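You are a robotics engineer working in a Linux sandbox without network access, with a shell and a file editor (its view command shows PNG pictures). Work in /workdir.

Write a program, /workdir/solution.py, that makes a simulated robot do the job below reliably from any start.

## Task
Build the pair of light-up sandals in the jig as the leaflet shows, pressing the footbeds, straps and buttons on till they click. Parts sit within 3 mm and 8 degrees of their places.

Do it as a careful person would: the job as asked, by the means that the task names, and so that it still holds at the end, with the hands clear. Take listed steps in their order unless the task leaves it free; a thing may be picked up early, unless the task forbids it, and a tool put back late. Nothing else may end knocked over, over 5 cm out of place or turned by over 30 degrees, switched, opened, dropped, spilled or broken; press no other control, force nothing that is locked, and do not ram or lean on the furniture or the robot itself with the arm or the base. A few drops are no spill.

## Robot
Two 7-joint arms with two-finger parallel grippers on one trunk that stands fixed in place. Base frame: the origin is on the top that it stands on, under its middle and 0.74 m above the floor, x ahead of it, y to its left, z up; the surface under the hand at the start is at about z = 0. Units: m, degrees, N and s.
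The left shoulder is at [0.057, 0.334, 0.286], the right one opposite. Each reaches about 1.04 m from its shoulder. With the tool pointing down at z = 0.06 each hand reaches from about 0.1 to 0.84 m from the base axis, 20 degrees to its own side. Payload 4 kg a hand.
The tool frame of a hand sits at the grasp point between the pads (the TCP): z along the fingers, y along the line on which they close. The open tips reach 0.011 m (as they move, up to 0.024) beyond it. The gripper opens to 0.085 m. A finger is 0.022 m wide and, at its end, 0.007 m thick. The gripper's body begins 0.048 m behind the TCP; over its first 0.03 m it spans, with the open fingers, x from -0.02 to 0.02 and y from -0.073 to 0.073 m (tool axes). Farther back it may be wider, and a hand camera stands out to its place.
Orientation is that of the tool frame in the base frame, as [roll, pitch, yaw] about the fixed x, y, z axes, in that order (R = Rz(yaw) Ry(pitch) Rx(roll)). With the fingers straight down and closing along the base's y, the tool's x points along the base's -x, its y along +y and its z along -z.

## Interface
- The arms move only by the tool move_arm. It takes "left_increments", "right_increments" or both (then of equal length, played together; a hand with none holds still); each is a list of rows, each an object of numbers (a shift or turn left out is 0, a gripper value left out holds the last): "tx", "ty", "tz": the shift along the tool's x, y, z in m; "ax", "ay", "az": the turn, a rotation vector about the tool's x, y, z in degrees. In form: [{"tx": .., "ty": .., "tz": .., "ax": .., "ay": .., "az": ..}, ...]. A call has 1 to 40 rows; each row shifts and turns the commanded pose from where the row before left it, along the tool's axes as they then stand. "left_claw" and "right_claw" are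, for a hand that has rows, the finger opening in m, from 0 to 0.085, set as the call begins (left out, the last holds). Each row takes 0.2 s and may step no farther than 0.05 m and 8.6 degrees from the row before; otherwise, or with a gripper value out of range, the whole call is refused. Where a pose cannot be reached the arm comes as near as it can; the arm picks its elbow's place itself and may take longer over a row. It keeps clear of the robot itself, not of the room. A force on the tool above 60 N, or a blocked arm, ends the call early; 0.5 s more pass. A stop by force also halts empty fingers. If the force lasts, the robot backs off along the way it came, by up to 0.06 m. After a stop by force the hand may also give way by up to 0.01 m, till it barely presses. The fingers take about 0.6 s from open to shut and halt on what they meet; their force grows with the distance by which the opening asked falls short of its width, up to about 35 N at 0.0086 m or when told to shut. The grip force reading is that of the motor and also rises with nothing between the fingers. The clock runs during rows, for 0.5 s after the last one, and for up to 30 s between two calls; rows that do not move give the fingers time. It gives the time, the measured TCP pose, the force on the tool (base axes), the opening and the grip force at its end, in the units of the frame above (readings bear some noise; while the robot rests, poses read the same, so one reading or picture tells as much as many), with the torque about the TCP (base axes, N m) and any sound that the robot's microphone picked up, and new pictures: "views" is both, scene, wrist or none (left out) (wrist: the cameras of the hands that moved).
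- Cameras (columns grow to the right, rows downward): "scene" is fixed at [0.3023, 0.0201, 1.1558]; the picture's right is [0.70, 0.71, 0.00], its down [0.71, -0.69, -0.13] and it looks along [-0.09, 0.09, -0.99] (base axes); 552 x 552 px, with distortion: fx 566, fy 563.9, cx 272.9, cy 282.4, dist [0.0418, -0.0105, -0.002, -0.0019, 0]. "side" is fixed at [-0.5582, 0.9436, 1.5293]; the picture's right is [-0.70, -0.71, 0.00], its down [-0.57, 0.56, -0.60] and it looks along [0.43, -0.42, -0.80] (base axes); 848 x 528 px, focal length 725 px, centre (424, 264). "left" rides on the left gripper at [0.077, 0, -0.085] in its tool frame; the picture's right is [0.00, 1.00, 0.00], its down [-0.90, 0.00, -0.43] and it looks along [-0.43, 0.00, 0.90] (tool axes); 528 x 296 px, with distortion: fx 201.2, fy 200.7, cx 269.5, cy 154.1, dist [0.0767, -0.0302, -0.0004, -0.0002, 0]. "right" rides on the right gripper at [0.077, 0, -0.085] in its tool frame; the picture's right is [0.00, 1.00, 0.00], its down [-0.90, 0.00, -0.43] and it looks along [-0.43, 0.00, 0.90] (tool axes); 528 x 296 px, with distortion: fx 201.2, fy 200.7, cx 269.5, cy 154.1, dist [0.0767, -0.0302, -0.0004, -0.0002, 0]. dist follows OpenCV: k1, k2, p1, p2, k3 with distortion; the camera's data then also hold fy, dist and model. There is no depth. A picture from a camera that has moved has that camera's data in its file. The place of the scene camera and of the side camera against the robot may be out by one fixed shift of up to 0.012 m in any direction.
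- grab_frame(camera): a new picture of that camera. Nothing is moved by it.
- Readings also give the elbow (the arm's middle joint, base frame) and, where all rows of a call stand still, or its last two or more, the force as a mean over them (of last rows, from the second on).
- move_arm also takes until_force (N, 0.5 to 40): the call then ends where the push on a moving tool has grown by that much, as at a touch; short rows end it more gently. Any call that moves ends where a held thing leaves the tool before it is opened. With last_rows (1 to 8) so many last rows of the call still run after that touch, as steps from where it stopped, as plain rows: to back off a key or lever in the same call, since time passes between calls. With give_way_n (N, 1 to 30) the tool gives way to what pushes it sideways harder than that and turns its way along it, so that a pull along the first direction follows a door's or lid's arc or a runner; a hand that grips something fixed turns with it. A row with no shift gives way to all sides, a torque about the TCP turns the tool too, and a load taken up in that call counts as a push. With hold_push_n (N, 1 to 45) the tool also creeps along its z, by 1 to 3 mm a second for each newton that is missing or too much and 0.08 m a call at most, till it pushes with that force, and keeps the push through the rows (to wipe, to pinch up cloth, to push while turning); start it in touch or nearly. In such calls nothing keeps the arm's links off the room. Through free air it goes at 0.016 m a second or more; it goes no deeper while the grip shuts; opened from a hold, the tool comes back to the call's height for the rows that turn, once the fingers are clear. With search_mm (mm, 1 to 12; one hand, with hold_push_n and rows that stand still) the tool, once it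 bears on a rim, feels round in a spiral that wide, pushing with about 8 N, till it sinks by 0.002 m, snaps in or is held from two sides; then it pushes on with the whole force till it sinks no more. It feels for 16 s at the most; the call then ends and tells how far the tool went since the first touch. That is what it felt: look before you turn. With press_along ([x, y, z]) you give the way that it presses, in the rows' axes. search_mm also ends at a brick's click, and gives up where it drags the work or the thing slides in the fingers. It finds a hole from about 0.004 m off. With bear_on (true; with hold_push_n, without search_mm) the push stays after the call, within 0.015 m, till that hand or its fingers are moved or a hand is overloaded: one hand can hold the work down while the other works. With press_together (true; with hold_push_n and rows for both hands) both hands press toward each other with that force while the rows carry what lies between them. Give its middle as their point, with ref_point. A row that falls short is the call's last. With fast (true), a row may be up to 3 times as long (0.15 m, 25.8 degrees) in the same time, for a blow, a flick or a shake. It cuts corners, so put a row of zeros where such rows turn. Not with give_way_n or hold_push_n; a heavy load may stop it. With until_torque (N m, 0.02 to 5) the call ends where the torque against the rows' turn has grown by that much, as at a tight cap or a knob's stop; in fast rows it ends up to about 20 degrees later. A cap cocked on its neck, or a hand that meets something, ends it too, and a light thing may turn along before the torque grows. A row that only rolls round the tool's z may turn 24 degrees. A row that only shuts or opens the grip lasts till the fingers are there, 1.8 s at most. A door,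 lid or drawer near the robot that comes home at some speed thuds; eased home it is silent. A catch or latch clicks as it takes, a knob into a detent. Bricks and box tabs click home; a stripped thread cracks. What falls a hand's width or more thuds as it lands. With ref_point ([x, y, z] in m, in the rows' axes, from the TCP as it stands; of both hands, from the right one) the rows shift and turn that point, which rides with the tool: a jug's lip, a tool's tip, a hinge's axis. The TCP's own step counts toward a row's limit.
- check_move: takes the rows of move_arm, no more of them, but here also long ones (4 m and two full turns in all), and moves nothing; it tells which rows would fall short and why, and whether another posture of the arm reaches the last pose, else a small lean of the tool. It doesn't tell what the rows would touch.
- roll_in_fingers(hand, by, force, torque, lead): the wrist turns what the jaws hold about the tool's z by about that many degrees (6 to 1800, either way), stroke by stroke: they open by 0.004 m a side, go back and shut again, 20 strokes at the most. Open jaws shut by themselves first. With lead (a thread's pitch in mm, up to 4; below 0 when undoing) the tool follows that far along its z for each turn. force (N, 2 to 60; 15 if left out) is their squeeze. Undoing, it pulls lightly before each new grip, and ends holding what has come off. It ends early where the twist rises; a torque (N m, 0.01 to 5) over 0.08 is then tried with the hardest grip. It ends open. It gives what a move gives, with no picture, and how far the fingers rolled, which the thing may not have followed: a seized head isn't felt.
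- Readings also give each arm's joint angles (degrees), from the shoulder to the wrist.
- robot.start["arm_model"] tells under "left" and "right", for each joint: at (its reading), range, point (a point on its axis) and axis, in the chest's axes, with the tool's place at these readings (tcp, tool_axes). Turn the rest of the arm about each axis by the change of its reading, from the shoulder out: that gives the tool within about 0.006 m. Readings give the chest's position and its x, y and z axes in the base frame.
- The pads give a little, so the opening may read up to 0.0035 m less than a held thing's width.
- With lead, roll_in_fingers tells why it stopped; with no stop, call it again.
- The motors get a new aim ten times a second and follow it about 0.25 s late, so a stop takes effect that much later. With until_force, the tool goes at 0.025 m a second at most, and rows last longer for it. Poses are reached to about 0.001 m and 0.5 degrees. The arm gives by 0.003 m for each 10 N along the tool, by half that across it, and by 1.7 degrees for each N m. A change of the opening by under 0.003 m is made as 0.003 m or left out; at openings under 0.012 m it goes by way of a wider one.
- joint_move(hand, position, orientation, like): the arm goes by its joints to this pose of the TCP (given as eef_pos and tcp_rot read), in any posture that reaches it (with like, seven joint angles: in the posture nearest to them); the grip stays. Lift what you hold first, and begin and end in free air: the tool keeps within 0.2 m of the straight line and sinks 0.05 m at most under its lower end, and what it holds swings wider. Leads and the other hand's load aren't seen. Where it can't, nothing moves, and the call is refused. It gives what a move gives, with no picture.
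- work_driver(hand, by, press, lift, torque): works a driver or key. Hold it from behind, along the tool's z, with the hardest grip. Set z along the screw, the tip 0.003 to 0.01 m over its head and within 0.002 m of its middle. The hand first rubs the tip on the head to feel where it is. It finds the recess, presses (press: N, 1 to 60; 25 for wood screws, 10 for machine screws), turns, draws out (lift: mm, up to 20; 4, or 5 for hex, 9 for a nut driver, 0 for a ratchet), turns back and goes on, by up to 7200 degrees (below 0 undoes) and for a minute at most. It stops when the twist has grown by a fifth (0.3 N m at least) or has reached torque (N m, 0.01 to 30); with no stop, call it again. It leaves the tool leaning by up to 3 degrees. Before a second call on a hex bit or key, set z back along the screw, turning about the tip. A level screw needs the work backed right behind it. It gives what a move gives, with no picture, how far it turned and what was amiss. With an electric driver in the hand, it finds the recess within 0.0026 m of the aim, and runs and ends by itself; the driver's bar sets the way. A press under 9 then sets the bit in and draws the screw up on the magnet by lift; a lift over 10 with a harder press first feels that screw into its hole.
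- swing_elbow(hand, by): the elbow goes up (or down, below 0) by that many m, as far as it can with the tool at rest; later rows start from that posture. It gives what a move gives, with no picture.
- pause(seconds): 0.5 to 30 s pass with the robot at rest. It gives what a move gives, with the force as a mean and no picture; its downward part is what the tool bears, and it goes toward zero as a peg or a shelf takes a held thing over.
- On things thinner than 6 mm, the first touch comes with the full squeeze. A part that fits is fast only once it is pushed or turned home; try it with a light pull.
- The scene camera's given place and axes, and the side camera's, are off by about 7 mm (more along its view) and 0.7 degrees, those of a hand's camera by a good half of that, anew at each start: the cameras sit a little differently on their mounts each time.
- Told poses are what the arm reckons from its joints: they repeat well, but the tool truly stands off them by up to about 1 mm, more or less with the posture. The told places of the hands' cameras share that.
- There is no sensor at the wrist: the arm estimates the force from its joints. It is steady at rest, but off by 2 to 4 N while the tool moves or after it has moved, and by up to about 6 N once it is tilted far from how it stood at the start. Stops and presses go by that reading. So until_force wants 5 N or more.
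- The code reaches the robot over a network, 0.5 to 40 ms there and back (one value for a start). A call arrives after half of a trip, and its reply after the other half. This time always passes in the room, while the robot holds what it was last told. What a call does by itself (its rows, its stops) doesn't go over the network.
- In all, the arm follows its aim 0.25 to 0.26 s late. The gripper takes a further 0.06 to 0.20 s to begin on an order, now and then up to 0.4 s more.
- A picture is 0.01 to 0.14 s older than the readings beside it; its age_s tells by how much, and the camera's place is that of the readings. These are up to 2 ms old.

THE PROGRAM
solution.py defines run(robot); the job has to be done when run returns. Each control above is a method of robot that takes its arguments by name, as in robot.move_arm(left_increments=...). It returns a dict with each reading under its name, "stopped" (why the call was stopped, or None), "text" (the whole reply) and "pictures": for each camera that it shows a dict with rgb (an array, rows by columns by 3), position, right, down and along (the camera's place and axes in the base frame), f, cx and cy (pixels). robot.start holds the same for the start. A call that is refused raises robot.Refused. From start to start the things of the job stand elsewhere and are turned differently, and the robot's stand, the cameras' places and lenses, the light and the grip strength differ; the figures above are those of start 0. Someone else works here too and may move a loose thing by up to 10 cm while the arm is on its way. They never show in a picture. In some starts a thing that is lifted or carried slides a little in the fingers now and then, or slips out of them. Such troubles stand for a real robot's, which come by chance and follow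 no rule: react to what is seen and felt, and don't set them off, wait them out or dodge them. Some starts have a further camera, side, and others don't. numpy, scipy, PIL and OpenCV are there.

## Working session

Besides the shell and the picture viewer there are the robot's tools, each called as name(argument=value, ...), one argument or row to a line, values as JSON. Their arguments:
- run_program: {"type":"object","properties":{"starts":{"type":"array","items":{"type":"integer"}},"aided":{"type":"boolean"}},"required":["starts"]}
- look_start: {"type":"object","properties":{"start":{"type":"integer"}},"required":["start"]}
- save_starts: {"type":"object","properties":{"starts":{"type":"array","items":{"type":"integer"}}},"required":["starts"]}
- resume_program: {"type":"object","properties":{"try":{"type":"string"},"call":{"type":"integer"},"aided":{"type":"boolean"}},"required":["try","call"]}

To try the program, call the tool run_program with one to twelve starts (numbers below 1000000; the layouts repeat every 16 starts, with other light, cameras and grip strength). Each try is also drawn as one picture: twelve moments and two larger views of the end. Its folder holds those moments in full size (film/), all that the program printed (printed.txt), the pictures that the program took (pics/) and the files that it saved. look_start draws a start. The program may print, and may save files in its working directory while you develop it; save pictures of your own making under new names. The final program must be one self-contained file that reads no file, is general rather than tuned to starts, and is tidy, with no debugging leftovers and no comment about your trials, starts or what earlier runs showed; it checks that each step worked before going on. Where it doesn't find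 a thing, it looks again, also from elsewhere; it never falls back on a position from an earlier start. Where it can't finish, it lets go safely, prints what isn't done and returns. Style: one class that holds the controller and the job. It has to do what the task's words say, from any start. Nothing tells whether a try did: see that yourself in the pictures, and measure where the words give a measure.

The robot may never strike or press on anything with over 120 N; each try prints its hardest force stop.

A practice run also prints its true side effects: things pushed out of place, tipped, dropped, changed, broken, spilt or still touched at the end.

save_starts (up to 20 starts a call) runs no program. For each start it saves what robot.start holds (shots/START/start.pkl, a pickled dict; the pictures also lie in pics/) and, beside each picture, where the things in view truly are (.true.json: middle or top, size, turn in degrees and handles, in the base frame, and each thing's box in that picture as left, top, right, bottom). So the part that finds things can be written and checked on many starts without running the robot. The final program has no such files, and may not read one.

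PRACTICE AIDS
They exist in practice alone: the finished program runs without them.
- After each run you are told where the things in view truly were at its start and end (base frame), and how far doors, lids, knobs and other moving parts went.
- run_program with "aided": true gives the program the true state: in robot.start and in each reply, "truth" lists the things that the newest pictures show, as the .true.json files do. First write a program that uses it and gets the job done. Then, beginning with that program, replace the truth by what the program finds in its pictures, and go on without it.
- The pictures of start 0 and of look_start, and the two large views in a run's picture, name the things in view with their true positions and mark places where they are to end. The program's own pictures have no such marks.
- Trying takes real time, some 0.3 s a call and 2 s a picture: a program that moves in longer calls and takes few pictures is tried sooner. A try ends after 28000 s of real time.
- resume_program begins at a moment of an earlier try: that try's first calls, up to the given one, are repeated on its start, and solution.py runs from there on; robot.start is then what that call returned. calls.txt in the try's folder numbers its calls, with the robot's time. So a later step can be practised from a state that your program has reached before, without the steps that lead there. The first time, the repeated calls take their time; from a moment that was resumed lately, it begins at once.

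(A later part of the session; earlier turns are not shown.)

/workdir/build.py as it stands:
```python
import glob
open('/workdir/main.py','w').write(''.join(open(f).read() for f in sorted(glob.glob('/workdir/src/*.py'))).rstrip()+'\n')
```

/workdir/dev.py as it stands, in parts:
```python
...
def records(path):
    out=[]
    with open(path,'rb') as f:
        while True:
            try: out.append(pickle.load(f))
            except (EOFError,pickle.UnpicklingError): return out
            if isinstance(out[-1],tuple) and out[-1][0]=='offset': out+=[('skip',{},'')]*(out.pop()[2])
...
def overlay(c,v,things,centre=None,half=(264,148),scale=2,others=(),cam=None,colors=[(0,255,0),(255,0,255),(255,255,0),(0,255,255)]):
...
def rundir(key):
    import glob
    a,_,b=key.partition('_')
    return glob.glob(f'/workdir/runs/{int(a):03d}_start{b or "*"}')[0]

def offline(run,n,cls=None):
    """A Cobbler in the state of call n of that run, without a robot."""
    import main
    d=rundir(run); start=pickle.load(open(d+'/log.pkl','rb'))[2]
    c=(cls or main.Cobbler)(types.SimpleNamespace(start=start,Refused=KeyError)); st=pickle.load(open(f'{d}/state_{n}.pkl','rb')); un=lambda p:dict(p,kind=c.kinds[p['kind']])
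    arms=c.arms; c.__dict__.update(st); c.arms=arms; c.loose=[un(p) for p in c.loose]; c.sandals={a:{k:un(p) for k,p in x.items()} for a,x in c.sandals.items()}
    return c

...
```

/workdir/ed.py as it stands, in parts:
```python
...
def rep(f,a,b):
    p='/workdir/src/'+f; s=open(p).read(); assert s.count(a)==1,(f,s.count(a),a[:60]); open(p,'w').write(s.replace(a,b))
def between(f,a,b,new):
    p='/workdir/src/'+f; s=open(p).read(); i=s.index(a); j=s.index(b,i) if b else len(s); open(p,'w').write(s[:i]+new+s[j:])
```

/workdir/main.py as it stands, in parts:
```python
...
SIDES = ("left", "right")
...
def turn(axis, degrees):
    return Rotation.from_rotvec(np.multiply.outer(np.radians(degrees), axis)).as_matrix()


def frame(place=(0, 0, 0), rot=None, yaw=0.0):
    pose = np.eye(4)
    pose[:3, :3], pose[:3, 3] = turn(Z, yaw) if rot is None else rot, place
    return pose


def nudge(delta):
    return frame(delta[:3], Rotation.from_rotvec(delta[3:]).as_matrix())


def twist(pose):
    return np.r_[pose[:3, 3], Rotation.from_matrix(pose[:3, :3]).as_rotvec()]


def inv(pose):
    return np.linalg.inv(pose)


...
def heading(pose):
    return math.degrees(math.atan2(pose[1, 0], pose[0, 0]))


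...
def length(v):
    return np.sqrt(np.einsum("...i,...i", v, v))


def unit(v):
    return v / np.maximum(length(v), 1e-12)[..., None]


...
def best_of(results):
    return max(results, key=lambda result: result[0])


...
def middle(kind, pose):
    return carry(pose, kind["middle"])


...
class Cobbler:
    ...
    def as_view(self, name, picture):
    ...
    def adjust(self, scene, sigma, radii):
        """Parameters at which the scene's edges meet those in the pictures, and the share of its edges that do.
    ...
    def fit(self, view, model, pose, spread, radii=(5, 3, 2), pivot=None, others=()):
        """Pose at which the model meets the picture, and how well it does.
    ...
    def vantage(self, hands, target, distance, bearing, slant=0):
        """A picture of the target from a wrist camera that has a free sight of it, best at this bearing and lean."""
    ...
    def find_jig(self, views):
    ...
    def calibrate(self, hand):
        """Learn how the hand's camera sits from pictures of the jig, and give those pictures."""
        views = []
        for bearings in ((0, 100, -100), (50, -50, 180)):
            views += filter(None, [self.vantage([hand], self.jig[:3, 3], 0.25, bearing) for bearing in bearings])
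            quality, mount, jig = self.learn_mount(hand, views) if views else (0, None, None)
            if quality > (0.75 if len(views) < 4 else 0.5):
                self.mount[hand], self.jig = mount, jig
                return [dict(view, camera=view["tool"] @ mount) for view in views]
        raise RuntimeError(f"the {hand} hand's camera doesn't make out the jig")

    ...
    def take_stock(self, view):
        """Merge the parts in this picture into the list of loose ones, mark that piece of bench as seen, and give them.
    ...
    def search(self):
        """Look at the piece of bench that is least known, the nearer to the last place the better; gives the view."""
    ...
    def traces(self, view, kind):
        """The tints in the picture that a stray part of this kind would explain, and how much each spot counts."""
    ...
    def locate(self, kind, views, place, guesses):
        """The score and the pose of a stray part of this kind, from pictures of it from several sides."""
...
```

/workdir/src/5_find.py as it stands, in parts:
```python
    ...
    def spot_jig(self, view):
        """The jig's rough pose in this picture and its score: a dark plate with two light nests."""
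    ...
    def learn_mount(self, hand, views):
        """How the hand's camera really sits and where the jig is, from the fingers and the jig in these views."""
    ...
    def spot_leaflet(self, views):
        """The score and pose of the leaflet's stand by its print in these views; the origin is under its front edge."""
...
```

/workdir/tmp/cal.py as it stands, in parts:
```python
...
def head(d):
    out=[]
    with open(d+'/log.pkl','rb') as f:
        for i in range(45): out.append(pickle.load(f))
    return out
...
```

View /workdir/tmp/a.png

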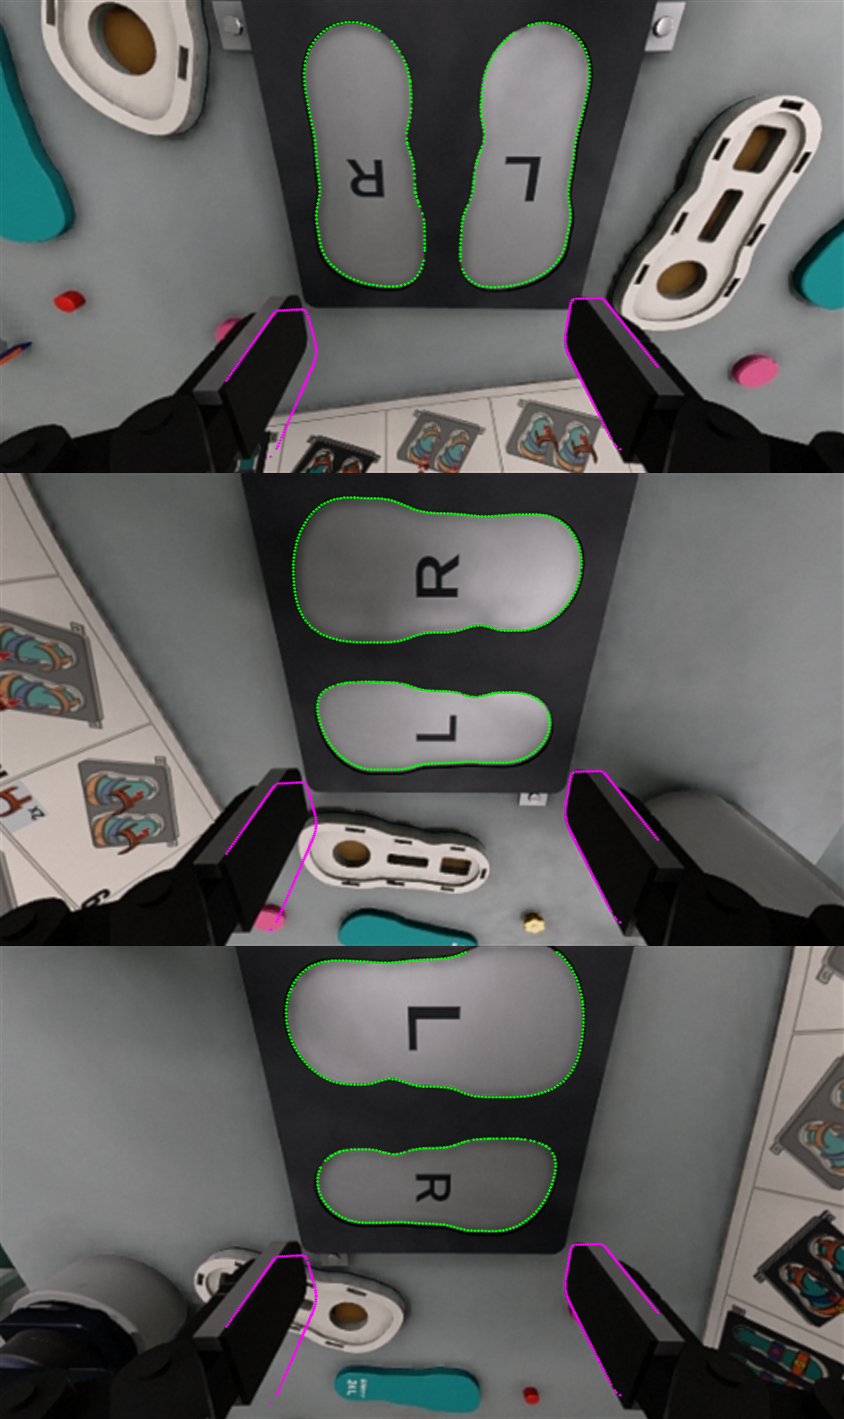

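```bash
cd /workdir; cat ed.py; cat > tmp/e.py <<'E'
from ed import *
between('5_find.py','    def learn_mount(','    def spot_leaflet(','''    def learn_mount(self, hand, views):
        """How well these views of the jig and the fingers can be matched, how the camera then sits, and the jig."""
        def scene(delta):
            cameras = [view["tool"] @ mount @ nudge(delta[:6]) for view in views]
            return [(view, camera, *thing) for view, camera in zip(views, cameras) for thing in
                    ((*view["hiders"][0], []), (self.jig_model, jig @ nudge(delta[6:]), view["hiders"]))]

        jigs = [self.fit(view, self.jig_model, self.spot_jig(view)[1], (10, 10, 10, 0.7, 0.7, 4), (8, 8, 5, 3, 2))[0]
                for view in views]
        slopes = np.vstack([np.c_[-view["camera"][:3, :3], X, Y] for view in views])
        shift, place = np.split(np.linalg.lstsq(slopes, np.ravel([jig[:3, 3] for jig in jigs]), rcond=0.01)[0], [3])
        mount, jig = self.mount[hand] @ frame(shift), frame([*place, 0], yaw=np.median([heading(jig) for jig in jigs]))
        sigma = np.array([0.003] * 3 + [0.012] * 3 + [0.01, 0.01, 0.002, 1e-6, 1e-6, 0.1])
        delta, quality = best_of([self.adjust(scene, sigma, radii)[::-1] for radii in ((5, 4, 3, 2), (9, 7, 5, 3, 2))])[::-1]
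        return quality, mount @ nudge(delta[:6]), jig @ nudge(delta[6:])

''')
E
./py tmp/cal.py 25 20 21 22 23 24 > tmp/cal_old.txt; python3 tmp/e.py 2>&1 || PYTHONPATH=. python3 tmp/e.py; python3 build.py; ./py tmp/cal.py 25 20 21 22 23 24 > tmp/cal_new.txt; paste -d'\n' tmp/cal_old.txt tmp/cal_new.txt | tr -s ' '
```

```text
"""rep(file, old, new): exact single replacement"""
def rep(f,a,b):
    p='/workdir/src/'+f; s=open(p).read(); assert s.count(a)==1,(f,s.count(a),a[:60]); open(p,'w').write(s.replace(a,b))
def between(f,a,b,new):
    p='/workdir/src/'+f; s=open(p).read(); i=s.index(a); j=s.index(b,i) if b else len(s); open(p,'w').write(s[:i]+new+s[j:])
020_start34 | l n3 q0.90 [ 4.1 1.6 -1.4] [-0.3 0.6 0.1] | r n3 q0.91 [1.4 0.9 4. ] [ 0.2 -0. 0.2] | dj [1.5 0.3 0.4] -0.0
020_start34 | l n3 q0.90 [ 4.1 1.6 -1.4] [-0.3 0.6 0.1] | r n3 q0.91 [1.4 1. 4. ] [ 0.2 -0. 0.2] | dj [1.5 0.3 0.4] -0.0
020_start35 | l n3 q0.93 [ 2.5 -0.3 -3.3] [-0.5 0. 0.3] | r n3 q0.90 [ 1.9 -0.8 2.1] [-0. 0.2 -0.1] | dj [0.1 1.1 1.1] -0.1
020_start35 | l n3 q0.93 [ 2.5 -0.3 -3.3] [-0.5 0. 0.3] | r n3 q0.90 [ 1.9 -0.8 2.1] [-0. 0.2 -0.1] | dj [0.1 1.1 1. ] -0.1
020_start36 | l n3 q0.89 [-0.5 1.4 -1.7] [ 0. -0.1 -0.2] | r n3 q0.91 [1.6 1.5 4. ] [ 0. -0.1 -0. ] | dj [0.5 0.2 0.2] 0.0
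020_start36 | l n3 q0.89 [-0.5 1.4 -1.7] [ 0. -0.1 -0.2] | r n3 q0.91 [1.6 1.5 4. ] [ 0. -0.1 -0. ] | dj [0.5 0.2 0.3] 0.0
020_start37 | l n3 q0.84 [ 2.9 -1.8 -2.3] [-0.2 -0.3 -0.1] | r n3 q0.89 [ 0.6 1.1 -3.7] [0.1 0.3 0.2] | dj [ 0. -0.1 0.2] 0.3
020_start37 | l n3 q0.83 [ 2.8 -1.8 -2.3] [-0.2 -0.3 -0.2] | r n3 q0.89 [ 0.6 1. -3.7] [0.1 0.3 0.2] | dj [ 0. -0.1 0.2] 0.3
020_start38 | l n3 q0.89 [ 4.2 1.4 -1.6] [ 0.3 0.4 -0.4] | r n3 q0.92 [-0.3 0.2 3.2] [-0.4 -0.1 0.1] | dj [-0.3 0.4 0.6] 0.1
020_start38 | l n3 q0.89 [ 4.2 1.4 -1.6] [ 0.3 0.3 -0.4] | r n3 q0.92 [-0.3 0.2 3.2] [-0.4 -0.1 0.1] | dj [-0.3 0.4 0.6] 0.1
020_start41 | l n3 q0.91 [-1.5 -2.6 -8.8] [ 0. -0. 0.2] | r n3 q0.90 [1.5 3. 1.2] [ 0.1 0.2 -0.3] | dj [-0.3 0.2 0. ] -0.2
020_start41 | l n3 q0.91 [-1.6 -2.6 -8.8] [0. 0. 0.1] | r n3 q0.91 [1.5 3. 1.2] [ 0.1 0.2 -0.2] | dj [-0.3 0.2 0. ] -0.2
020_start42 | l n3 q0.92 [-3.6 -0.1 2.2] [0.3 0. 0.3] | r n3 q0.93 [-2.2 -2.9 0.2] [-0.1 0.2 -0. ] | dj [-0.3 0.3 0.1] -0.2
020_start42 | l n3 q0.92 [-3.6 -0.1 2.2] [0.3 0. 0.3] | r n3 q0.93 [-2.2 -2.9 0.2] [-0.1 0.2 -0. ] | dj [-0.3 0.3 0. ] -0.2
020_start43 | l n3 q0.91 [-0.4 -0.1 -5.4] [0.1 0. 0.1] | r n3 q0.91 [-0.7 2.5 5.4] [ 0.1 -0.1 0.9] | dj [-0.1 -0.3 0.2] -0.1
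020_start43 | l n3 q0.91 [-0.4 -0.1 -5.5] [0.1 0. 0.1] | r n3 q0.91 [-0.7 2.5 5.4] [ 0.1 -0.1 0.9] | dj [-0.1 -0.3 0.2] -0.1
020_start44 | l n3 q0.90 [-0. 1.7 -0.9] [ 0.3 -0.4 0.3] | r n3 q0.90 [ 1.7 2.7 -4.9] [-0.2 0.2 0.1] | dj [-0.4 -0.6 -0.9] -0.2
020_start44 | l n3 q0.90 [-0.1 1.7 -0.9] [ 0.3 -0.4 0.3] | r n3 q0.90 [ 1.7 2.7 -4.9] [-0.2 0.2 0.1] | dj [-0.4 -0.6 -1. ] -0.2
020_start45 | l n3 q0.89 [-0.3 1. 12.9] [ 0.1 0.4 -0.2] | r n3 q0.91 [ 0.6 0.1 -1.3] [0. 0.5 0.1] | dj [-0.3 -0.5 0.1] 0.1
020_start45 | l n3 q0.90 [-0.3 1. 13. ] [ 0.1 0.4 -0.2] | r n3 q0.91 [ 0.6 0.1 -1.3] [0. 0.5 0.1] | dj [-0.3 -0.5 0.1] 0.1
020_start49 | l n3 q0.85 [ 1.6 4.7 -4.3] [ 0.1 -0.4 -0. ] | r n3 q0.90 [ 2.4 -1.5 -2.9] [ 0. -0.1 -0.3] | dj [-0.3 0. -0.1] -0.0
020_start49 | l n3 q0.85 [ 1.6 4.7 -4.3] [ 0.1 -0.4 -0. ] | r n3 q0.90 [ 2.4 -1.5 -2.9] [ 0. -0.1 -0.3] | dj [-0.3 0. -0.1] -0.0
020_start55 | l n3 q0.88 [-3.7 5.9 -6.1] [ 0.2 -0.2 0.1] | r n3 q0.91 [-2.2 -3.9 -5.9] [-0.2 0.1 0. ] | dj [ 0.5 -0.1 0.4] -0.1
020_start55 | l n3 q0.89 [-3.8 6. -6.2] [ 0.2 -0.2 0.1] | r n3 q0.91 [-2.2 -3.9 -5.9] [-0.2 0.1 0. ] | dj [ 0.5 -0.1 0.3] -0.1multiprocessing.pool.RemoteTraceback: 
"""
Traceback (most recent call last):
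  File "/workdir/tmp/cal.py", line 10, in one
    L=head(d); c=Cobbler(types.SimpleNamespace(start=L[0][2],Refused=KeyError)); told=dict(c.mount); V={'left':[],'right':[]}
  File "/workdir/tmp/cal.py", line 6, in head
    with open(d+'/log.pkl','rb') as f:
         ~~~~^^^^^^^^^^^^^^^^^^^
FileNotFoundError: [Errno 2] No such file or directory: 'runs/021_start49/log.pkl'
"""

The above exception was the direct cause of the following exception:

Traceback (most recent call last):
  File "/workdir/tmp/cal.py", line 25, in <module>
    for s in Pool(2).imap(one,sorted(sum((glob.glob(f'runs/{int(r):03d}_*') for r in sys.argv[1:]),[]))): print(s,flush=True)
             ~~~~~~~~~~~~^^^^^^^^^^^^^^^^^^^^^^^^^^^^^^^^^^^^^^^^^^^^^^^^^^^^^^^^^^^^^^^^^^^^^^^^^^^^^^^
FileNotFoundError: [Errno 2] No such file or directory: 'runs/021_start49/log.pkl'
multiprocessing.pool.RemoteTraceback: 
"""
Traceback (most recent call last):
  File "/workdir/tmp/cal.py", line 10, in one
    L=head(d); c=Cobbler(types.SimpleNamespace(start=L[0][2],Refused=KeyError)); told=dict(c.mount); V={'left':[],'right':[]}
  File "/workdir/tmp/cal.py", line 6, in head
    with open(d+'/log.pkl','rb') as f:
         ~~~~^^^^^^^^^^^^^^^^^^^
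FileNotFoundError: [Errno 2] No such file or directory: 'runs/021_start49/log.pkl'
"""

The above exception was the direct cause of the following exception:

Traceback (most recent call last):
  File "/workdir/tmp/cal.py", line 25, in <module>
    for s in Pool(2).imap(one,sorted(sum((glob.glob(f'runs/{int(r):03d}_*') for r in sys.argv[1:]),[]))): print(s,flush=True)
             ~~~~~~~~~~~~^^^^^^^^^^^^^^^^^^^^^^^^^^^^^^^^^^^^^^^^^^^^^^^^^^^^^^^^^^^^^^^^^^^^^^^^^^^^^^^
FileNotFoundError: [Errno 2] No such file or directory: 'runs/021_start49/log.pkl'
```

```bash
cd /workdir; ./py tmp/cal.py 25 | tr -s ' '; df -h /workdir | tail -1; du -sh runs
```

```text
025_start47 | l n3 q0.92 [-1.2 6.6 12.4] [-0.1 -0.3 -0.3] | r n3 q0.91 [-1.1 -0.2 -3.9] [0.2 0.5 0.3] | dj [-0.2 -1.1 0.5] -0.0
025_start50 | l n3 q0.88 [-2.9 2.3 -0.7] [-0.1 -0.4 -0. ] | r n3 q0.89 [-2.9 4. 5. ] [-0.2 -0.1 0.1] | dj [0. 0.2 0.6] -0.0
025_start51 | l n3 q0.89 [-1.5 -1.5 8.1] [ 0. -0.1 0.4] | r n3 q0.90 [-4.8 2.1 -2.9] [ 0.1 0.3 -0.2] | dj [ 0.6 -0.2 0.6] -0.0
025_start52 | l n3 q0.92 [0.5 3. 3.3] [-0.3 0. -0.1] | r n3 q0.87 [-2.5 2.9 -0.7] [ 0. -0.1 0.3] | dj [-1.1 0.1 -0.1] 0.2
025_start53 | l n3 q0.85 [1.3 1. 3.1] [ 0.4 0.2 -0.1] | r n3 q0.92 [ 0.4 -3.4 2.3] [-0.3 -0.3 0.1] | dj [0.1 0.1 0.3] 0.0
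025_start54 | l n3 q0.90 [ 2.1 -1.9 -4.5] [-0.2 -0. 0.5] | r n3 q0.91 [-1.2 0.2 -5.5] [ 0.4 -0. 0.2] | dj [ 0.7 -0.6 0.1] -0.0
025_start56 | l n3 q0.91 [ 2.1 4.5 -2.1] [0.1 0.1 0.6] | r n3 q0.87 [ 0.8 -0.7 1. ] [-0.3 -0.2 -0.2] | dj [0.1 0.5 0.2] -0.2
025_start58 | l n3 q0.91 [ 3.4 0.3 -3.7] [ 0. -0. -0.4] | r n3 q0.89 [ 0.6 -2.1 -5.5] [-0.2 -0.1 0. ] | dj [-0.2 -0.4 0.2] 0.0
025_start61 | l n3 q0.88 [ 2.1 2.1 -2.6] [ 0.2 0.2 -0.3] | r n3 q0.92 [-0.1 -0.4 -3.9] [-0. 0.3 0.2] | dj [ 1.2 -0.9 -0.1] -0.2
025_start65 | l n3 q0.88 [ 2. -0.8 4. ] [0.2 0.1 0.2] | r n3 q0.86 [-1.6 1.7 -7. ] [-0.1 0.6 -0.2] | dj [-0.6 -0.2 0.2] 0.1
/dev/vda        252G  8.6G   73G  11% /
7.1G	runs
```

```bash
cd /workdir; cat > tmp/e.py <<'E'
from ed import *
between('5_find.py','        jigs = [self.fit(view, self.jig_model','    def spot_leaflet(','''        jigs = np.array([self.fit(view, self.jig_model, self.spot_jig(view)[1], (10, 10, 10, 0.7, 0.7, 4),
                                  (8, 8, 5, 3, 2))[0] for view in views])
        jig = frame(jigs[:, :3, 3].mean(0) * [1, 1, 0], yaw=np.median([heading(jig) for jig in jigs]))
        slopes = np.vstack([np.c_[-view["camera"][:3, :3], X, Y] for view in views])
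        shifts = np.linalg.lstsq(slopes, (jigs - jig)[:, :3, 3].ravel(), rcond=0.01)[0]
        mount, jig = self.mount[hand] @ frame(shifts[:3]), frame([*shifts[3:], 0]) @ jig
        sigma = np.array([0.003] * 3 + [0.012] * 3 + [0.01, 0.01, 0.002, 1e-6, 1e-6, 0.1])
        delta, quality = max((self.adjust(scene, sigma, radii) for radii in ((5, 4, 3, 2), (9, 7, 5, 3, 2))),
                             key=lambda result: result[1])
        return quality, mount @ nudge(delta[:6]), jig @ nudge(delta[6:])

''')
rep('5_find.py','''            views += filter(None, [self.vantage([hand], self.jig[:3, 3], 0.25, bearing) for bearing in bearings])
            quality, mount, jig = self.learn_mount(hand, views) if views else (0, None, None)
            if quality > (0.75 if len(views) < 4 else 0.5):
''','''            views += [view for bearing in bearings if (view := self.vantage([hand], self.jig[:3, 3], 0.25, bearing))
                      and self.spot_jig(view)[0] > 0.3]
            quality, mount, jig = self.learn_mount(hand, views) if len(views) > 1 else (0, None, None)
            if quality > least:
''')
rep('5_find.py','for bearings in ((0, 100, -100), (50, -50, 180)):','for bearings, least in (((0, 100, -100), 0.78), ((50, -50, 180), 0.6)):')
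E
./py tmp/e.py; python3 build.py; cat > tmp/cal3.py <<'E'
import sys,dev,main,numpy as np,types,glob
from main import *
from multiprocessing import Pool
sys.path.insert(0,'tmp')
from cal import head
def one(d):
    L=head(d); c=Cobbler(types.SimpleNamespace(start=L[0][2],Refused=KeyError)); told=dict(c.mount); V={'left':[],'right':[]}
    c.find_jig([c.as_view(n,p) for n,p in L[0][2]['pictures'].items()])
    for n,kw,out in L[1:]:
        if isinstance(out,str): continue
        if 'left_eef_pos' in out: c.reading=out
        if n=='grab_frame' and kw['camera'] in V:
            v=c.as_view(kw['camera'],out['pictures'][kw['camera']])
            if len(V['right'])<3 and abs(v['camera'][2,3]-0.24)<0.06 and len(V[kw['camera']])<3: V[kw['camera']].append(v)
    s=d[5:]; rng=np.random.default_rng(int(d[-2:]))
    for h in SIDES:
        q,m,j=c.learn_mount(h,V[h]); s+=' | %.2f'%q
        for k in range(2):
            c.mount[h]=m@nudge(np.r_[unit(rng.normal(size=3))*0.018,rng.normal(0,0.009,3)])
            q2,m2,j2=c.learn_mount(h,[dict(v,camera=v['tool']@c.mount[h]) for v in V[h]]); e=twist(inv(m)@m2); s+=' q%.2f %.1fmm %.1f°'%(q2,length(e[:3])*1e3,np.degrees(length(e[3:])))
    return s
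if __name__=='__main__':
    for s in Pool(2).imap(one,sorted(sum((glob.glob(f'runs/{int(r):03d}_*') for r in sys.argv[1:]),[]))): print(s,flush=True)
E
./py tmp/cal3.py 25 20
```

```text
020_start34 | 0.90 q0.90 0.0mm 0.0° q0.90 0.0mm 0.0° | 0.91 q0.91 0.0mm 0.0° q0.91 0.0mm 0.0°
020_start35 | 0.93 q0.94 0.0mm 0.0° q0.94 0.0mm 0.0° | 0.90 q0.90 0.0mm 0.0° q0.90 0.0mm 0.0°
020_start36 | 0.89 q0.89 0.1mm 0.0° q0.89 0.0mm 0.0° | 0.91 q0.90 0.0mm 0.0° q0.91 0.0mm 0.0°
020_start37 | 0.83 q0.84 0.0mm 0.0° q0.84 0.2mm 0.1° | 0.89 q0.89 0.0mm 0.0° q0.90 0.1mm 0.0°
020_start38 | 0.89 q0.89 0.0mm 0.0° q0.89 0.1mm 0.0° | 0.92 q0.92 0.0mm 0.0° q0.92 0.0mm 0.0°
020_start41 | 0.91 q0.91 0.1mm 0.0° q0.91 0.1mm 0.0° | 0.91 q0.91 0.1mm 0.0° q0.91 0.0mm 0.0°
020_start42 | 0.92 q0.92 0.0mm 0.0° q0.92 0.0mm 0.0° | 0.93 q0.93 0.0mm 0.0° q0.94 0.0mm 0.0°
020_start43 | 0.91 q0.91 0.1mm 0.0° q0.91 0.0mm 0.0° | 0.91 q0.90 0.1mm 0.0° q0.90 0.1mm 0.0°
020_start44 | 0.90 q0.90 0.0mm 0.0° q0.90 0.0mm 0.0° | 0.90 q0.90 0.0mm 0.0° q0.90 0.0mm 0.0°
020_start45 | 0.90 q0.90 0.0mm 0.0° q0.89 0.0mm 0.0° | 0.91 q0.91 0.0mm 0.0° q0.91 0.0mm 0.0°
020_start49 | 0.85 q0.85 0.0mm 0.0° q0.85 0.1mm 0.0° | 0.90 q0.90 0.0mm 0.0° q0.90 0.0mm 0.0°
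020_start55 | 0.89 q0.88 0.2mm 0.1° q0.88 0.1mm 0.1° | 0.91 q0.91 0.1mm 0.0° q0.91 0.0mm 0.0°
025_start47 | 0.92 q0.67 7.6mm 4.1° q0.91 0.0mm 0.0° | 0.91 q0.91 0.1mm 0.1° q0.91 0.0mm 0.0°
025_start50 | 0.88 q0.88 0.1mm 0.0° q0.88 0.1mm 0.0° | 0.89 q0.89 0.0mm 0.0° q0.79 1.7mm 0.9°
025_start51 | 0.89 q0.89 0.0mm 0.0° q0.89 0.0mm 0.0° | 0.90 q0.90 0.1mm 0.0° q0.90 0.0mm 0.0°
025_start52 | 0.92 q0.91 0.0mm 0.0° q0.91 0.0mm 0.0° | 0.87 q0.88 0.1mm 0.0° q0.88 0.0mm 0.0°
025_start53 | 0.85 q0.85 0.1mm 0.1° q0.85 0.1mm 0.0° | 0.92 q0.92 0.0mm 0.0° q0.92 0.0mm 0.0°
025_start54 | 0.90 q0.90 0.1mm 0.0° q0.90 0.2mm 0.1° | 0.91 q0.91 0.1mm 0.0° q0.91 0.0mm 0.0°
025_start56 | 0.91 q0.91 0.1mm 0.0° q0.91 0.0mm 0.0° | 0.87 q0.87 0.0mm 0.0° q0.87 0.0mm 0.0°
025_start58 | 0.91 q0.91 0.0mm 0.0° q0.91 0.0mm 0.0° | 0.89 q0.90 0.1mm 0.0° q0.90 0.1mm 0.1°
025_start61 | 0.88 q0.88 0.1mm 0.0° q0.88 0.0mm 0.0° | 0.92 q0.91 0.0mm 0.0° q0.92 0.0mm 0.0°
025_start65 | 0.88 q0.88 0.0mm 0.0° q0.88 0.0mm 0.0° | 0.86 q0.86 0.2mm 0.1° q0.86 0.1mm 0.0°
```

```bash
cd /workdir; for s in 47 50 51 52 53 54 56 58 61 65; do echo "== $s"; grep -E '^(FAIL|ok)' runs/025_start$s/printed.txt | cut -c1-150; done; ./py st.py 25_50 38 max=60
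```

```text
== 47
ok 605 r footbed lift 184s #627 it slipped out of the finger; #657 it has slid in the fingers 3
FAIL 694 l toe None 1263s #841 it doesn't go into its seat; #994 it doesn't go into its seat; #1147 it doesn't go into its seat 8
FAIL 2332 l flower way 426s #2423 its seat isn't where it shou; #2448 its seat isn't where it shou; #2473 its seat isn't where it shou 8
FAIL 2574 r flower over 365s #2661 it slipped out of the finger; #2679 the fingers didn't get hold ; #2692 no hand can get at it 8
== 50
ok 38 l outsole over 1068s #91 no hand can get at it; #146 no hand can get at it; #219 no hand can get at it 4
FAIL 783 r footbed low 381s #834 it has slid in the fingers; #835 it slipped out of the finger; #852 it slipped out of the finger 8
FAIL 1206 l heel way 453s #1240 the fingers didn't get hold ; #1255 the fingers didn't get hold ; #1273 the fingers didn't get hold  8
FAIL 1535 r round None 945s #1581 it isn't where it was; #1629 it isn't where it was; #1646 the fingers didn't get hold  4
== 51
ok 391 r arch over 213s #419 no hand can get at it; #429 no hand can get at it 3
FAIL 609 l footbed way 959s #680 it doesn't sit in its seat; #749 it doesn't sit in its seat; #819 it doesn't sit in its seat 8
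FAIL 1343 l instep lift 437s #1410 it isn't where it was; #1444 it isn't where it was; #1455 no hand can get at it 8
FAIL 1710 r heel None 429s  0
== 52
ok 332 l arch over 328s #402 it isn't where it was; #430 the fingers didn't get hold ; #442 no hand can get at it 6
FAIL 686 r footbed over 764s #745 its seat isn't where it shou; #770 its seat isn't where it shou; #831 its seat isn't where it shou 7
FAIL 1172 r toe low 790s #1238 its seat isn't where it shou; #1263 its seat isn't where it shou 3
FAIL 1539 r instep way 1337s #1748 it isn't where it was; #1941 its seat isn't where it shou; #1966 its seat isn't where it shou 6
== 53
FAIL 1098 r instep None 301s  0
FAIL 1379 r round None 300s #1396 its seat isn't where it shou; #1421 its seat isn't where it shou; #1446 its seat isn't where it shou 8
== 54
FAIL 577 l toe way 954s #628 it isn't where it was; #701 it slipped out of the finger; #857 it isn't where it was 8
FAIL 878 r toe None 0s #878 no hand can get at it; #878 no hand can get at it; #878 no hand can get at it 8
FAIL 912 r instep lift 538s #1011 it isn't where it was 2
== 56
== 58
FAIL 521 l footbed low 372s #579 it slipped out of the finger 2
FAIL 653 r footbed None 693s #736 it has slid in the fingers; #814 it doesn't sit in its seat; #833 it slipped out of the finger 8
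ok 1550 l round None 635s #1562 it slipped out of the finger; #1750 it doesn't go into its seat; #1901 it doesn't go into its seat 3
== 61
FAIL 490 r arch None 568s #524 it slipped out of the finger; #547 the fingers didn't get hold ; #589 the fingers didn't get hold  8
FAIL 903 l toe None 366s #918 it isn't where it was; #931 it isn't where it was; #944 it isn't where it was 8
ok 1011 r toe lift 298s #1042 it has slid in the fingers; #1043 it slipped out of the finger 3
FAIL 1563 r round over 427s  1
== 65
ok 64 r outsole way 417s #91 the fingers didn't get hold ; #136 no hand can get at it 3
FAIL 258 r light low 472s #314 it slipped out of the finger; #339 it slipped out of the finger; #376 it slipped out of the finger 8
ok 452 l arch over 366s #488 it slipped out of the finger; #532 it slipped out of the finger 3
ok 1014 r toe low 450s #1076 it slipped out of the finger; #1166 it has slid in the fingers 3
ok 1938 r round way 479s #1970 the fingers didn't get hold ; #1983 no hand can get at it; #1994 no hand can get at it 6
left outsole
38 > pick [220.1 240.6] -84 worth 0.6
45 fit look_closely q0.97 at [219.91 239.29 0.] -83.9
49 grasp r z26.8 w56.0 g 5.3
52 fit see_load q0.88 at [219.6 239.05 112.45] -83.6
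52 > place
53 DROP over
54 drop r z136.3 w69.5 g 0.1 {'heard': 'thud'}
54       TRUE left outsole [280 130  23] yaw -84 tilt 5
55 NOTE it slipped out of the fingers
55 > search++++
91 > pick [596.6 -385.5] 1 worth 2.0
91 NOTE no hand can get at it
91 > search+++++++++
146 > pick [587.9 -367.1] -5 worth 2.0
146 NOTE no hand can get at it
146 > search+++++++++
219 > pick [601.8 -402.9] 170 worth 2.0
219 NOTE no hand can get at it
219 > search++++++++++
279 > pick [280.6 130.8] -84 worth 2.0
285 grasp r z44.8 w18.7 g 16.1
287 > set_aside
291 put_down r z32.5 w18.7 g 16.5 "row 10 (right hand): force; the commanded pose now lies on the row's 
292       TRUE left outsole [ 335 -138    9] yaw -134 tilt 0
294 > pick [334.7 -138.8] -135 worth 1.0
299 fit look_closely q0.97 at [335.12 -138.84 0.] -134.4
303 grasp r z27.0 w56.8 g 5.0
306 fit see_load q0.90 at [334.62 -138.27 113.42] -134.4
306 > place
308 fit see_load q0.92 at [275.8 123.45 109.66] -90.0
308 fit see_seat q1.00 at [276.57 69.55 0.14] -90.1
311 fit see_load q0.96 at [276.48 122.71 23.07] -90.0
311 fit see_seat q0.96 at [276.38 69.2 0.19] -90.1
311 > enter home z 37.3
320       TRUE left outsole [276 123  19] yaw -90 tilt 0
321 > press_from_above
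329 fit confirm q0.94 at [276.18 122.86 10.71] -90.0
```

```bash
cd /workdir; sed -n '/^  55 /,/^  91 /p' runs/025_start50/out.txt | cut -c1-130 | head -50; cat fv.py | head -30
```

```text
  55  206.5 r 188      drop r z136.4 err [-0.18 -0.56 -0.06] F [-0.8, -1.5, 0.2] w54.8 g 0.1 
  55  206.5 r 188    NOTE left outsole for the left sandal: it slipped out of the fingers
  55  206.5 r 188    > search 
  56  208.0 r 189      vantage r z136.4 err [-0.18 -0.56 -0.06] F [-0.9, -1.6, 0.2] w85.3 g 0.2 
  56  208.0 r 189      > travel right [336.47  98.34 195.74] yaw 120 lean 0
  58  214.2 r 196    > travel right [274.6  104.51 159.58] yaw -150 lean 25
  60  217.7 r 199    > travel right [378.25 132.28 159.58] yaw 0 lean 25
  62  226.0 r 206    > travel right [294.93 180.39 159.58] yaw 120 lean 25
  64  231.2 r 241    > search 
  64  231.2 r 241      > travel right [334.1  130.72 195.74] yaw -30 lean 0
  66  257.1 r 258    > travel right [268.98 106.1  159.58] yaw -150 lean 25
  68  268.3 r 267    > travel right [365.19 106.1  159.58] yaw -30 lean 25
  70  277.3 r 274    > travel right [317.09 189.42 159.58] yaw 90 lean 25
  72  282.3 r 296    > search 
  72  282.3 r 297      > travel left [ 67.28 580.81 195.74] yaw -150 lean 0
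  72  282.3 r 297        > travel right [ 444.9 -329.9  660. ] yaw -0 lean 50
  76  311.7 r 316    > search 
  76  311.7 r 316      > travel right [ -34.8  -339.5   178.15] yaw 150 lean 25
  76  311.7 r 316        > travel left [444.9 330.1 660. ] yaw -0 lean 50
  81  328.6 r 330    > search 
  81  328.6 r 330      > travel right [ 350.7  -443.99  188.62] yaw -150 lean 15
  84  338.3 r 339    > travel right [ 582.11 -404.32  169.23] yaw -120 lean 0
  86  342.0 r 342    > travel right [ 523.78 -414.74  160.76] yaw 0 lean 15
  88  349.2 r 348    > travel right [ 548.32 -366.63  159.58] yaw 120 lean 25
  91  354.1 r 372    > pick [ 596.63 -385.5 ] 1 worth 2.00
"""fv.py run call [call...] : overlays of the fits made at these calls"""
import sys,glob,pickle,cv2,types,numpy as np,dev,tools,main
from main import *
run=dev.rundir(sys.argv[1]); F=dev.records(run+'/fits.pkl'); c=Cobbler.__new__(Cobbler); ims=[]
opts=[a for a in sys.argv[2:] if '=' in a]; o=dict(a.split('=') for a in opts)
L=dev.records(run+'/log.pkl')
for n in [int(a) for a in sys.argv[2:] if '=' not in a]:
    fs=[f for f in F if f['n']==n]; rgb=L[n][2]['pictures'][L[n][1]['camera']]['rgb'].astype(np.float32)
    if not fs: ims.append(cv2.resize(rgb.astype(np.uint8),None,fx=1.5,fy=1.5)); continue
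    v=dict(fs[0]['view'],rgb=rgb); sc=float(o.get('s',1.5)); half=(396/sc,222/sc)
    things=[] if 'raw' in o else [(f['model'],f['pose']) for f in fs]
    im=dev.overlay(c,v,things,centre=None if sc==1.5 else fs[int(o.get('c',0))*(len(fs)>1)]['pose'][:3,3],half=half,scale=sc,others=[*v['hiders'],*fs[-1]['others']])
    cv2.putText(im,f"{n} "+' '.join(f"{f['who']} {f['q']:.2f}" for f in fs),(5,15),0,0.5,(255,255,0)); ims.append(im[:444,:792])
tools.save('a',tools.grid(ims,min(2,len(ims))))
```

```bash
cd /workdir; ./py fv.py 25_50 58 60 62 64 84 86
```

```text
(no output)
```

View /workdir/tmp/a.png

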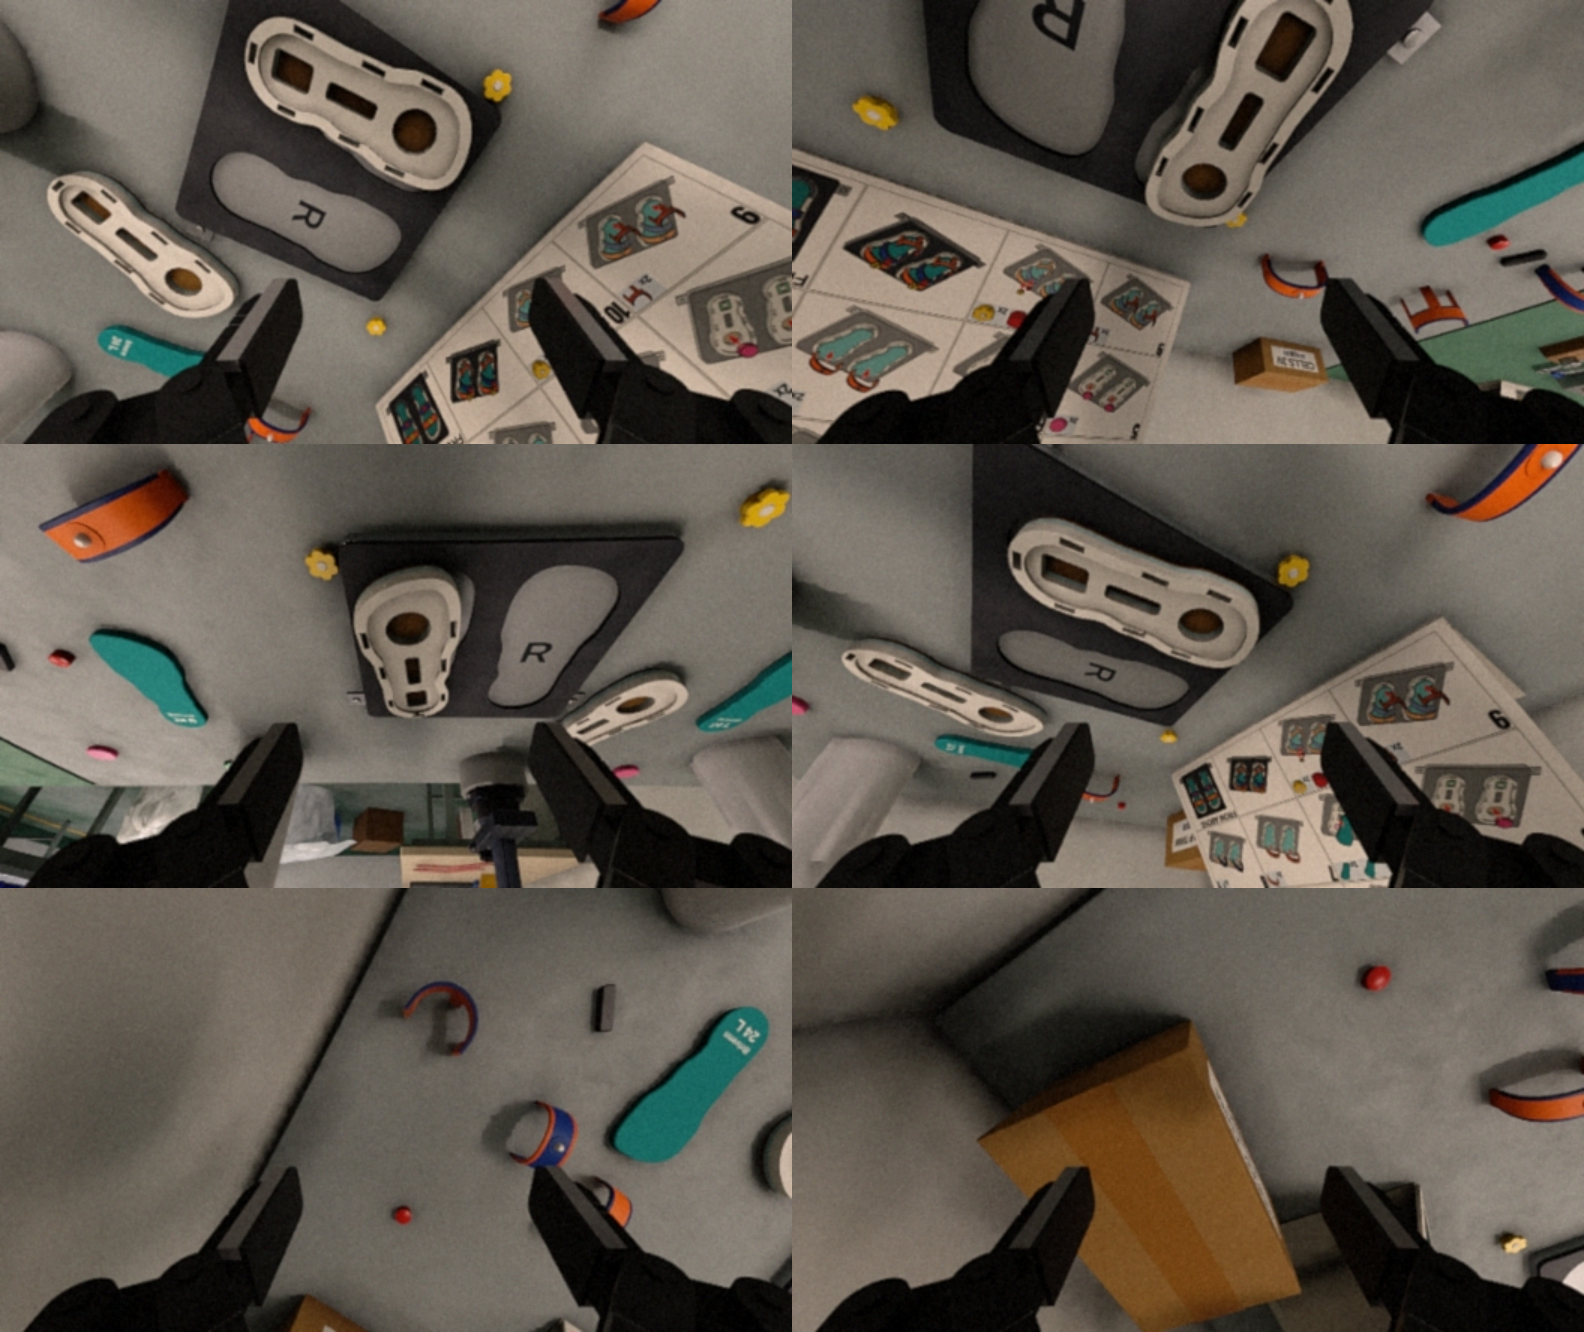

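```bash
cd /workdir; cat > tmp/stud.py <<'E'
"""stud.py RUN state call call call [place=x,y,z] [kind=] : locate offline"""
import sys,re,dev,main,tools,numpy as np,cv2
from main import *
def setup(run,n,kindname=None):
    c=dev.offline(run,n); d=dev.rundir(run); txt=open(d+'/out.txt').read()
    name=kindname or re.search(r'^ *%d .*==== \w+ (.*)'%n,txt,re.M)[1]; kind=c.kinds[name]
    m=re.search(r'^ *%d .*====.*\n(?:.*\n)*?.*> pick \[ *(\S+) +(\S+) *\]'%n,txt,re.M); p=np.array([float(m[1]),float(m[2])])/1000
    c.loose=[q for q in c.loose if not(q['kind'] is kind and length(q['pose'][:2,3]-p)<0.02)]
    L=dev.records(d+'/log.pkl'); c.fallen=True
    def view(i):
        c.reading=[o for _,_,o in L[:i+1] if isinstance(o,dict) and 'left_eef_pos' in o][-1]
        return c.as_view(L[i][1]['camera'],L[i][2]['pictures'][L[i][1]['camera']])
    return c,kind,view,L
if __name__=='__main__':
    o=dict(x.split('=') for x in sys.argv[1:] if '=' in x); a=[x for x in sys.argv[1:] if '=' not in x]
    c,kind,view,L=setup(a[0],int(a[1]),o.get('kind')); views=[view(int(i)) for i in a[2:]]
    if 'place' in o: place=np.array(eval(o['place']))/1000
    else:
        A=0;b=0
        for v in views:
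            s=v['tool'][:3,:3]@turn(Y,-15)@Z; M=np.eye(3)-np.outer(s,s); A=A+M; b=b+M@v['camera'][:3,3]
        place=np.linalg.solve(A,b); place[2]=0.012
    print('place',place*1e3)
    guesses=[p['pose'] for v in views for p in c.take_stock(v) if p['kind'] is kind]
    old=main.best_of
    def spy(r):
        if sys._getframe(1).f_code.co_name=='locate':
            for s,P in r[1:]: print('%.3f'%s,middle(kind,P)*1e3,'up',P[2,:3].round(2),'yaw %.0f'%heading(P))
        return old(r)
    main.best_of=spy
    score,P=c.locate(kind,views,place,guesses)
    ims=[dev.overlay(c,v,[(kind['model'],P)] if P is not None else [],centre=place,half=float(o.get('half',90)),scale=240/float(o.get('half',90)),others=v['hiders']) for v in views]
    tr=[]
    for v in views:
        t,w=c.traces(v,kind); tr.append(dev.overlay(c,dict(v,rgb=np.dstack([length(t)*255,w*100,w*100]).astype(np.float32)),[],centre=place,half=float(o.get('half',90)),scale=240/float(o.get('half',90))))
    cv2.imwrite('tmp/a.png',np.vstack([np.hstack(ims),np.hstack(tr)])[...,::-1])
E
./py tmp/stud.py 25_50 38 58 60 62 half=140
```

```text
place [326.27 121.65  12.  ]
0.686 [279.98 130.08  23.46] up [-0.07  0.04  1.  ] yaw -84
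0.514 [280.07 128.32  21.77] up [0.26 0.04 0.96] yaw -85
0.685 [279.98 130.09  23.45] up [-0.07  0.04  1.  ] yaw -84
0.065 [308.37 133.21  29.99] up [ 0.09 -0.58  0.81] yaw 96
0.080 [308.04 132.21  31.55] up [-0.02 -0.53  0.85] yaw 93
0.070 [310.42 130.46  28.65] up [-0.24 -0.57  0.79] yaw 80
```

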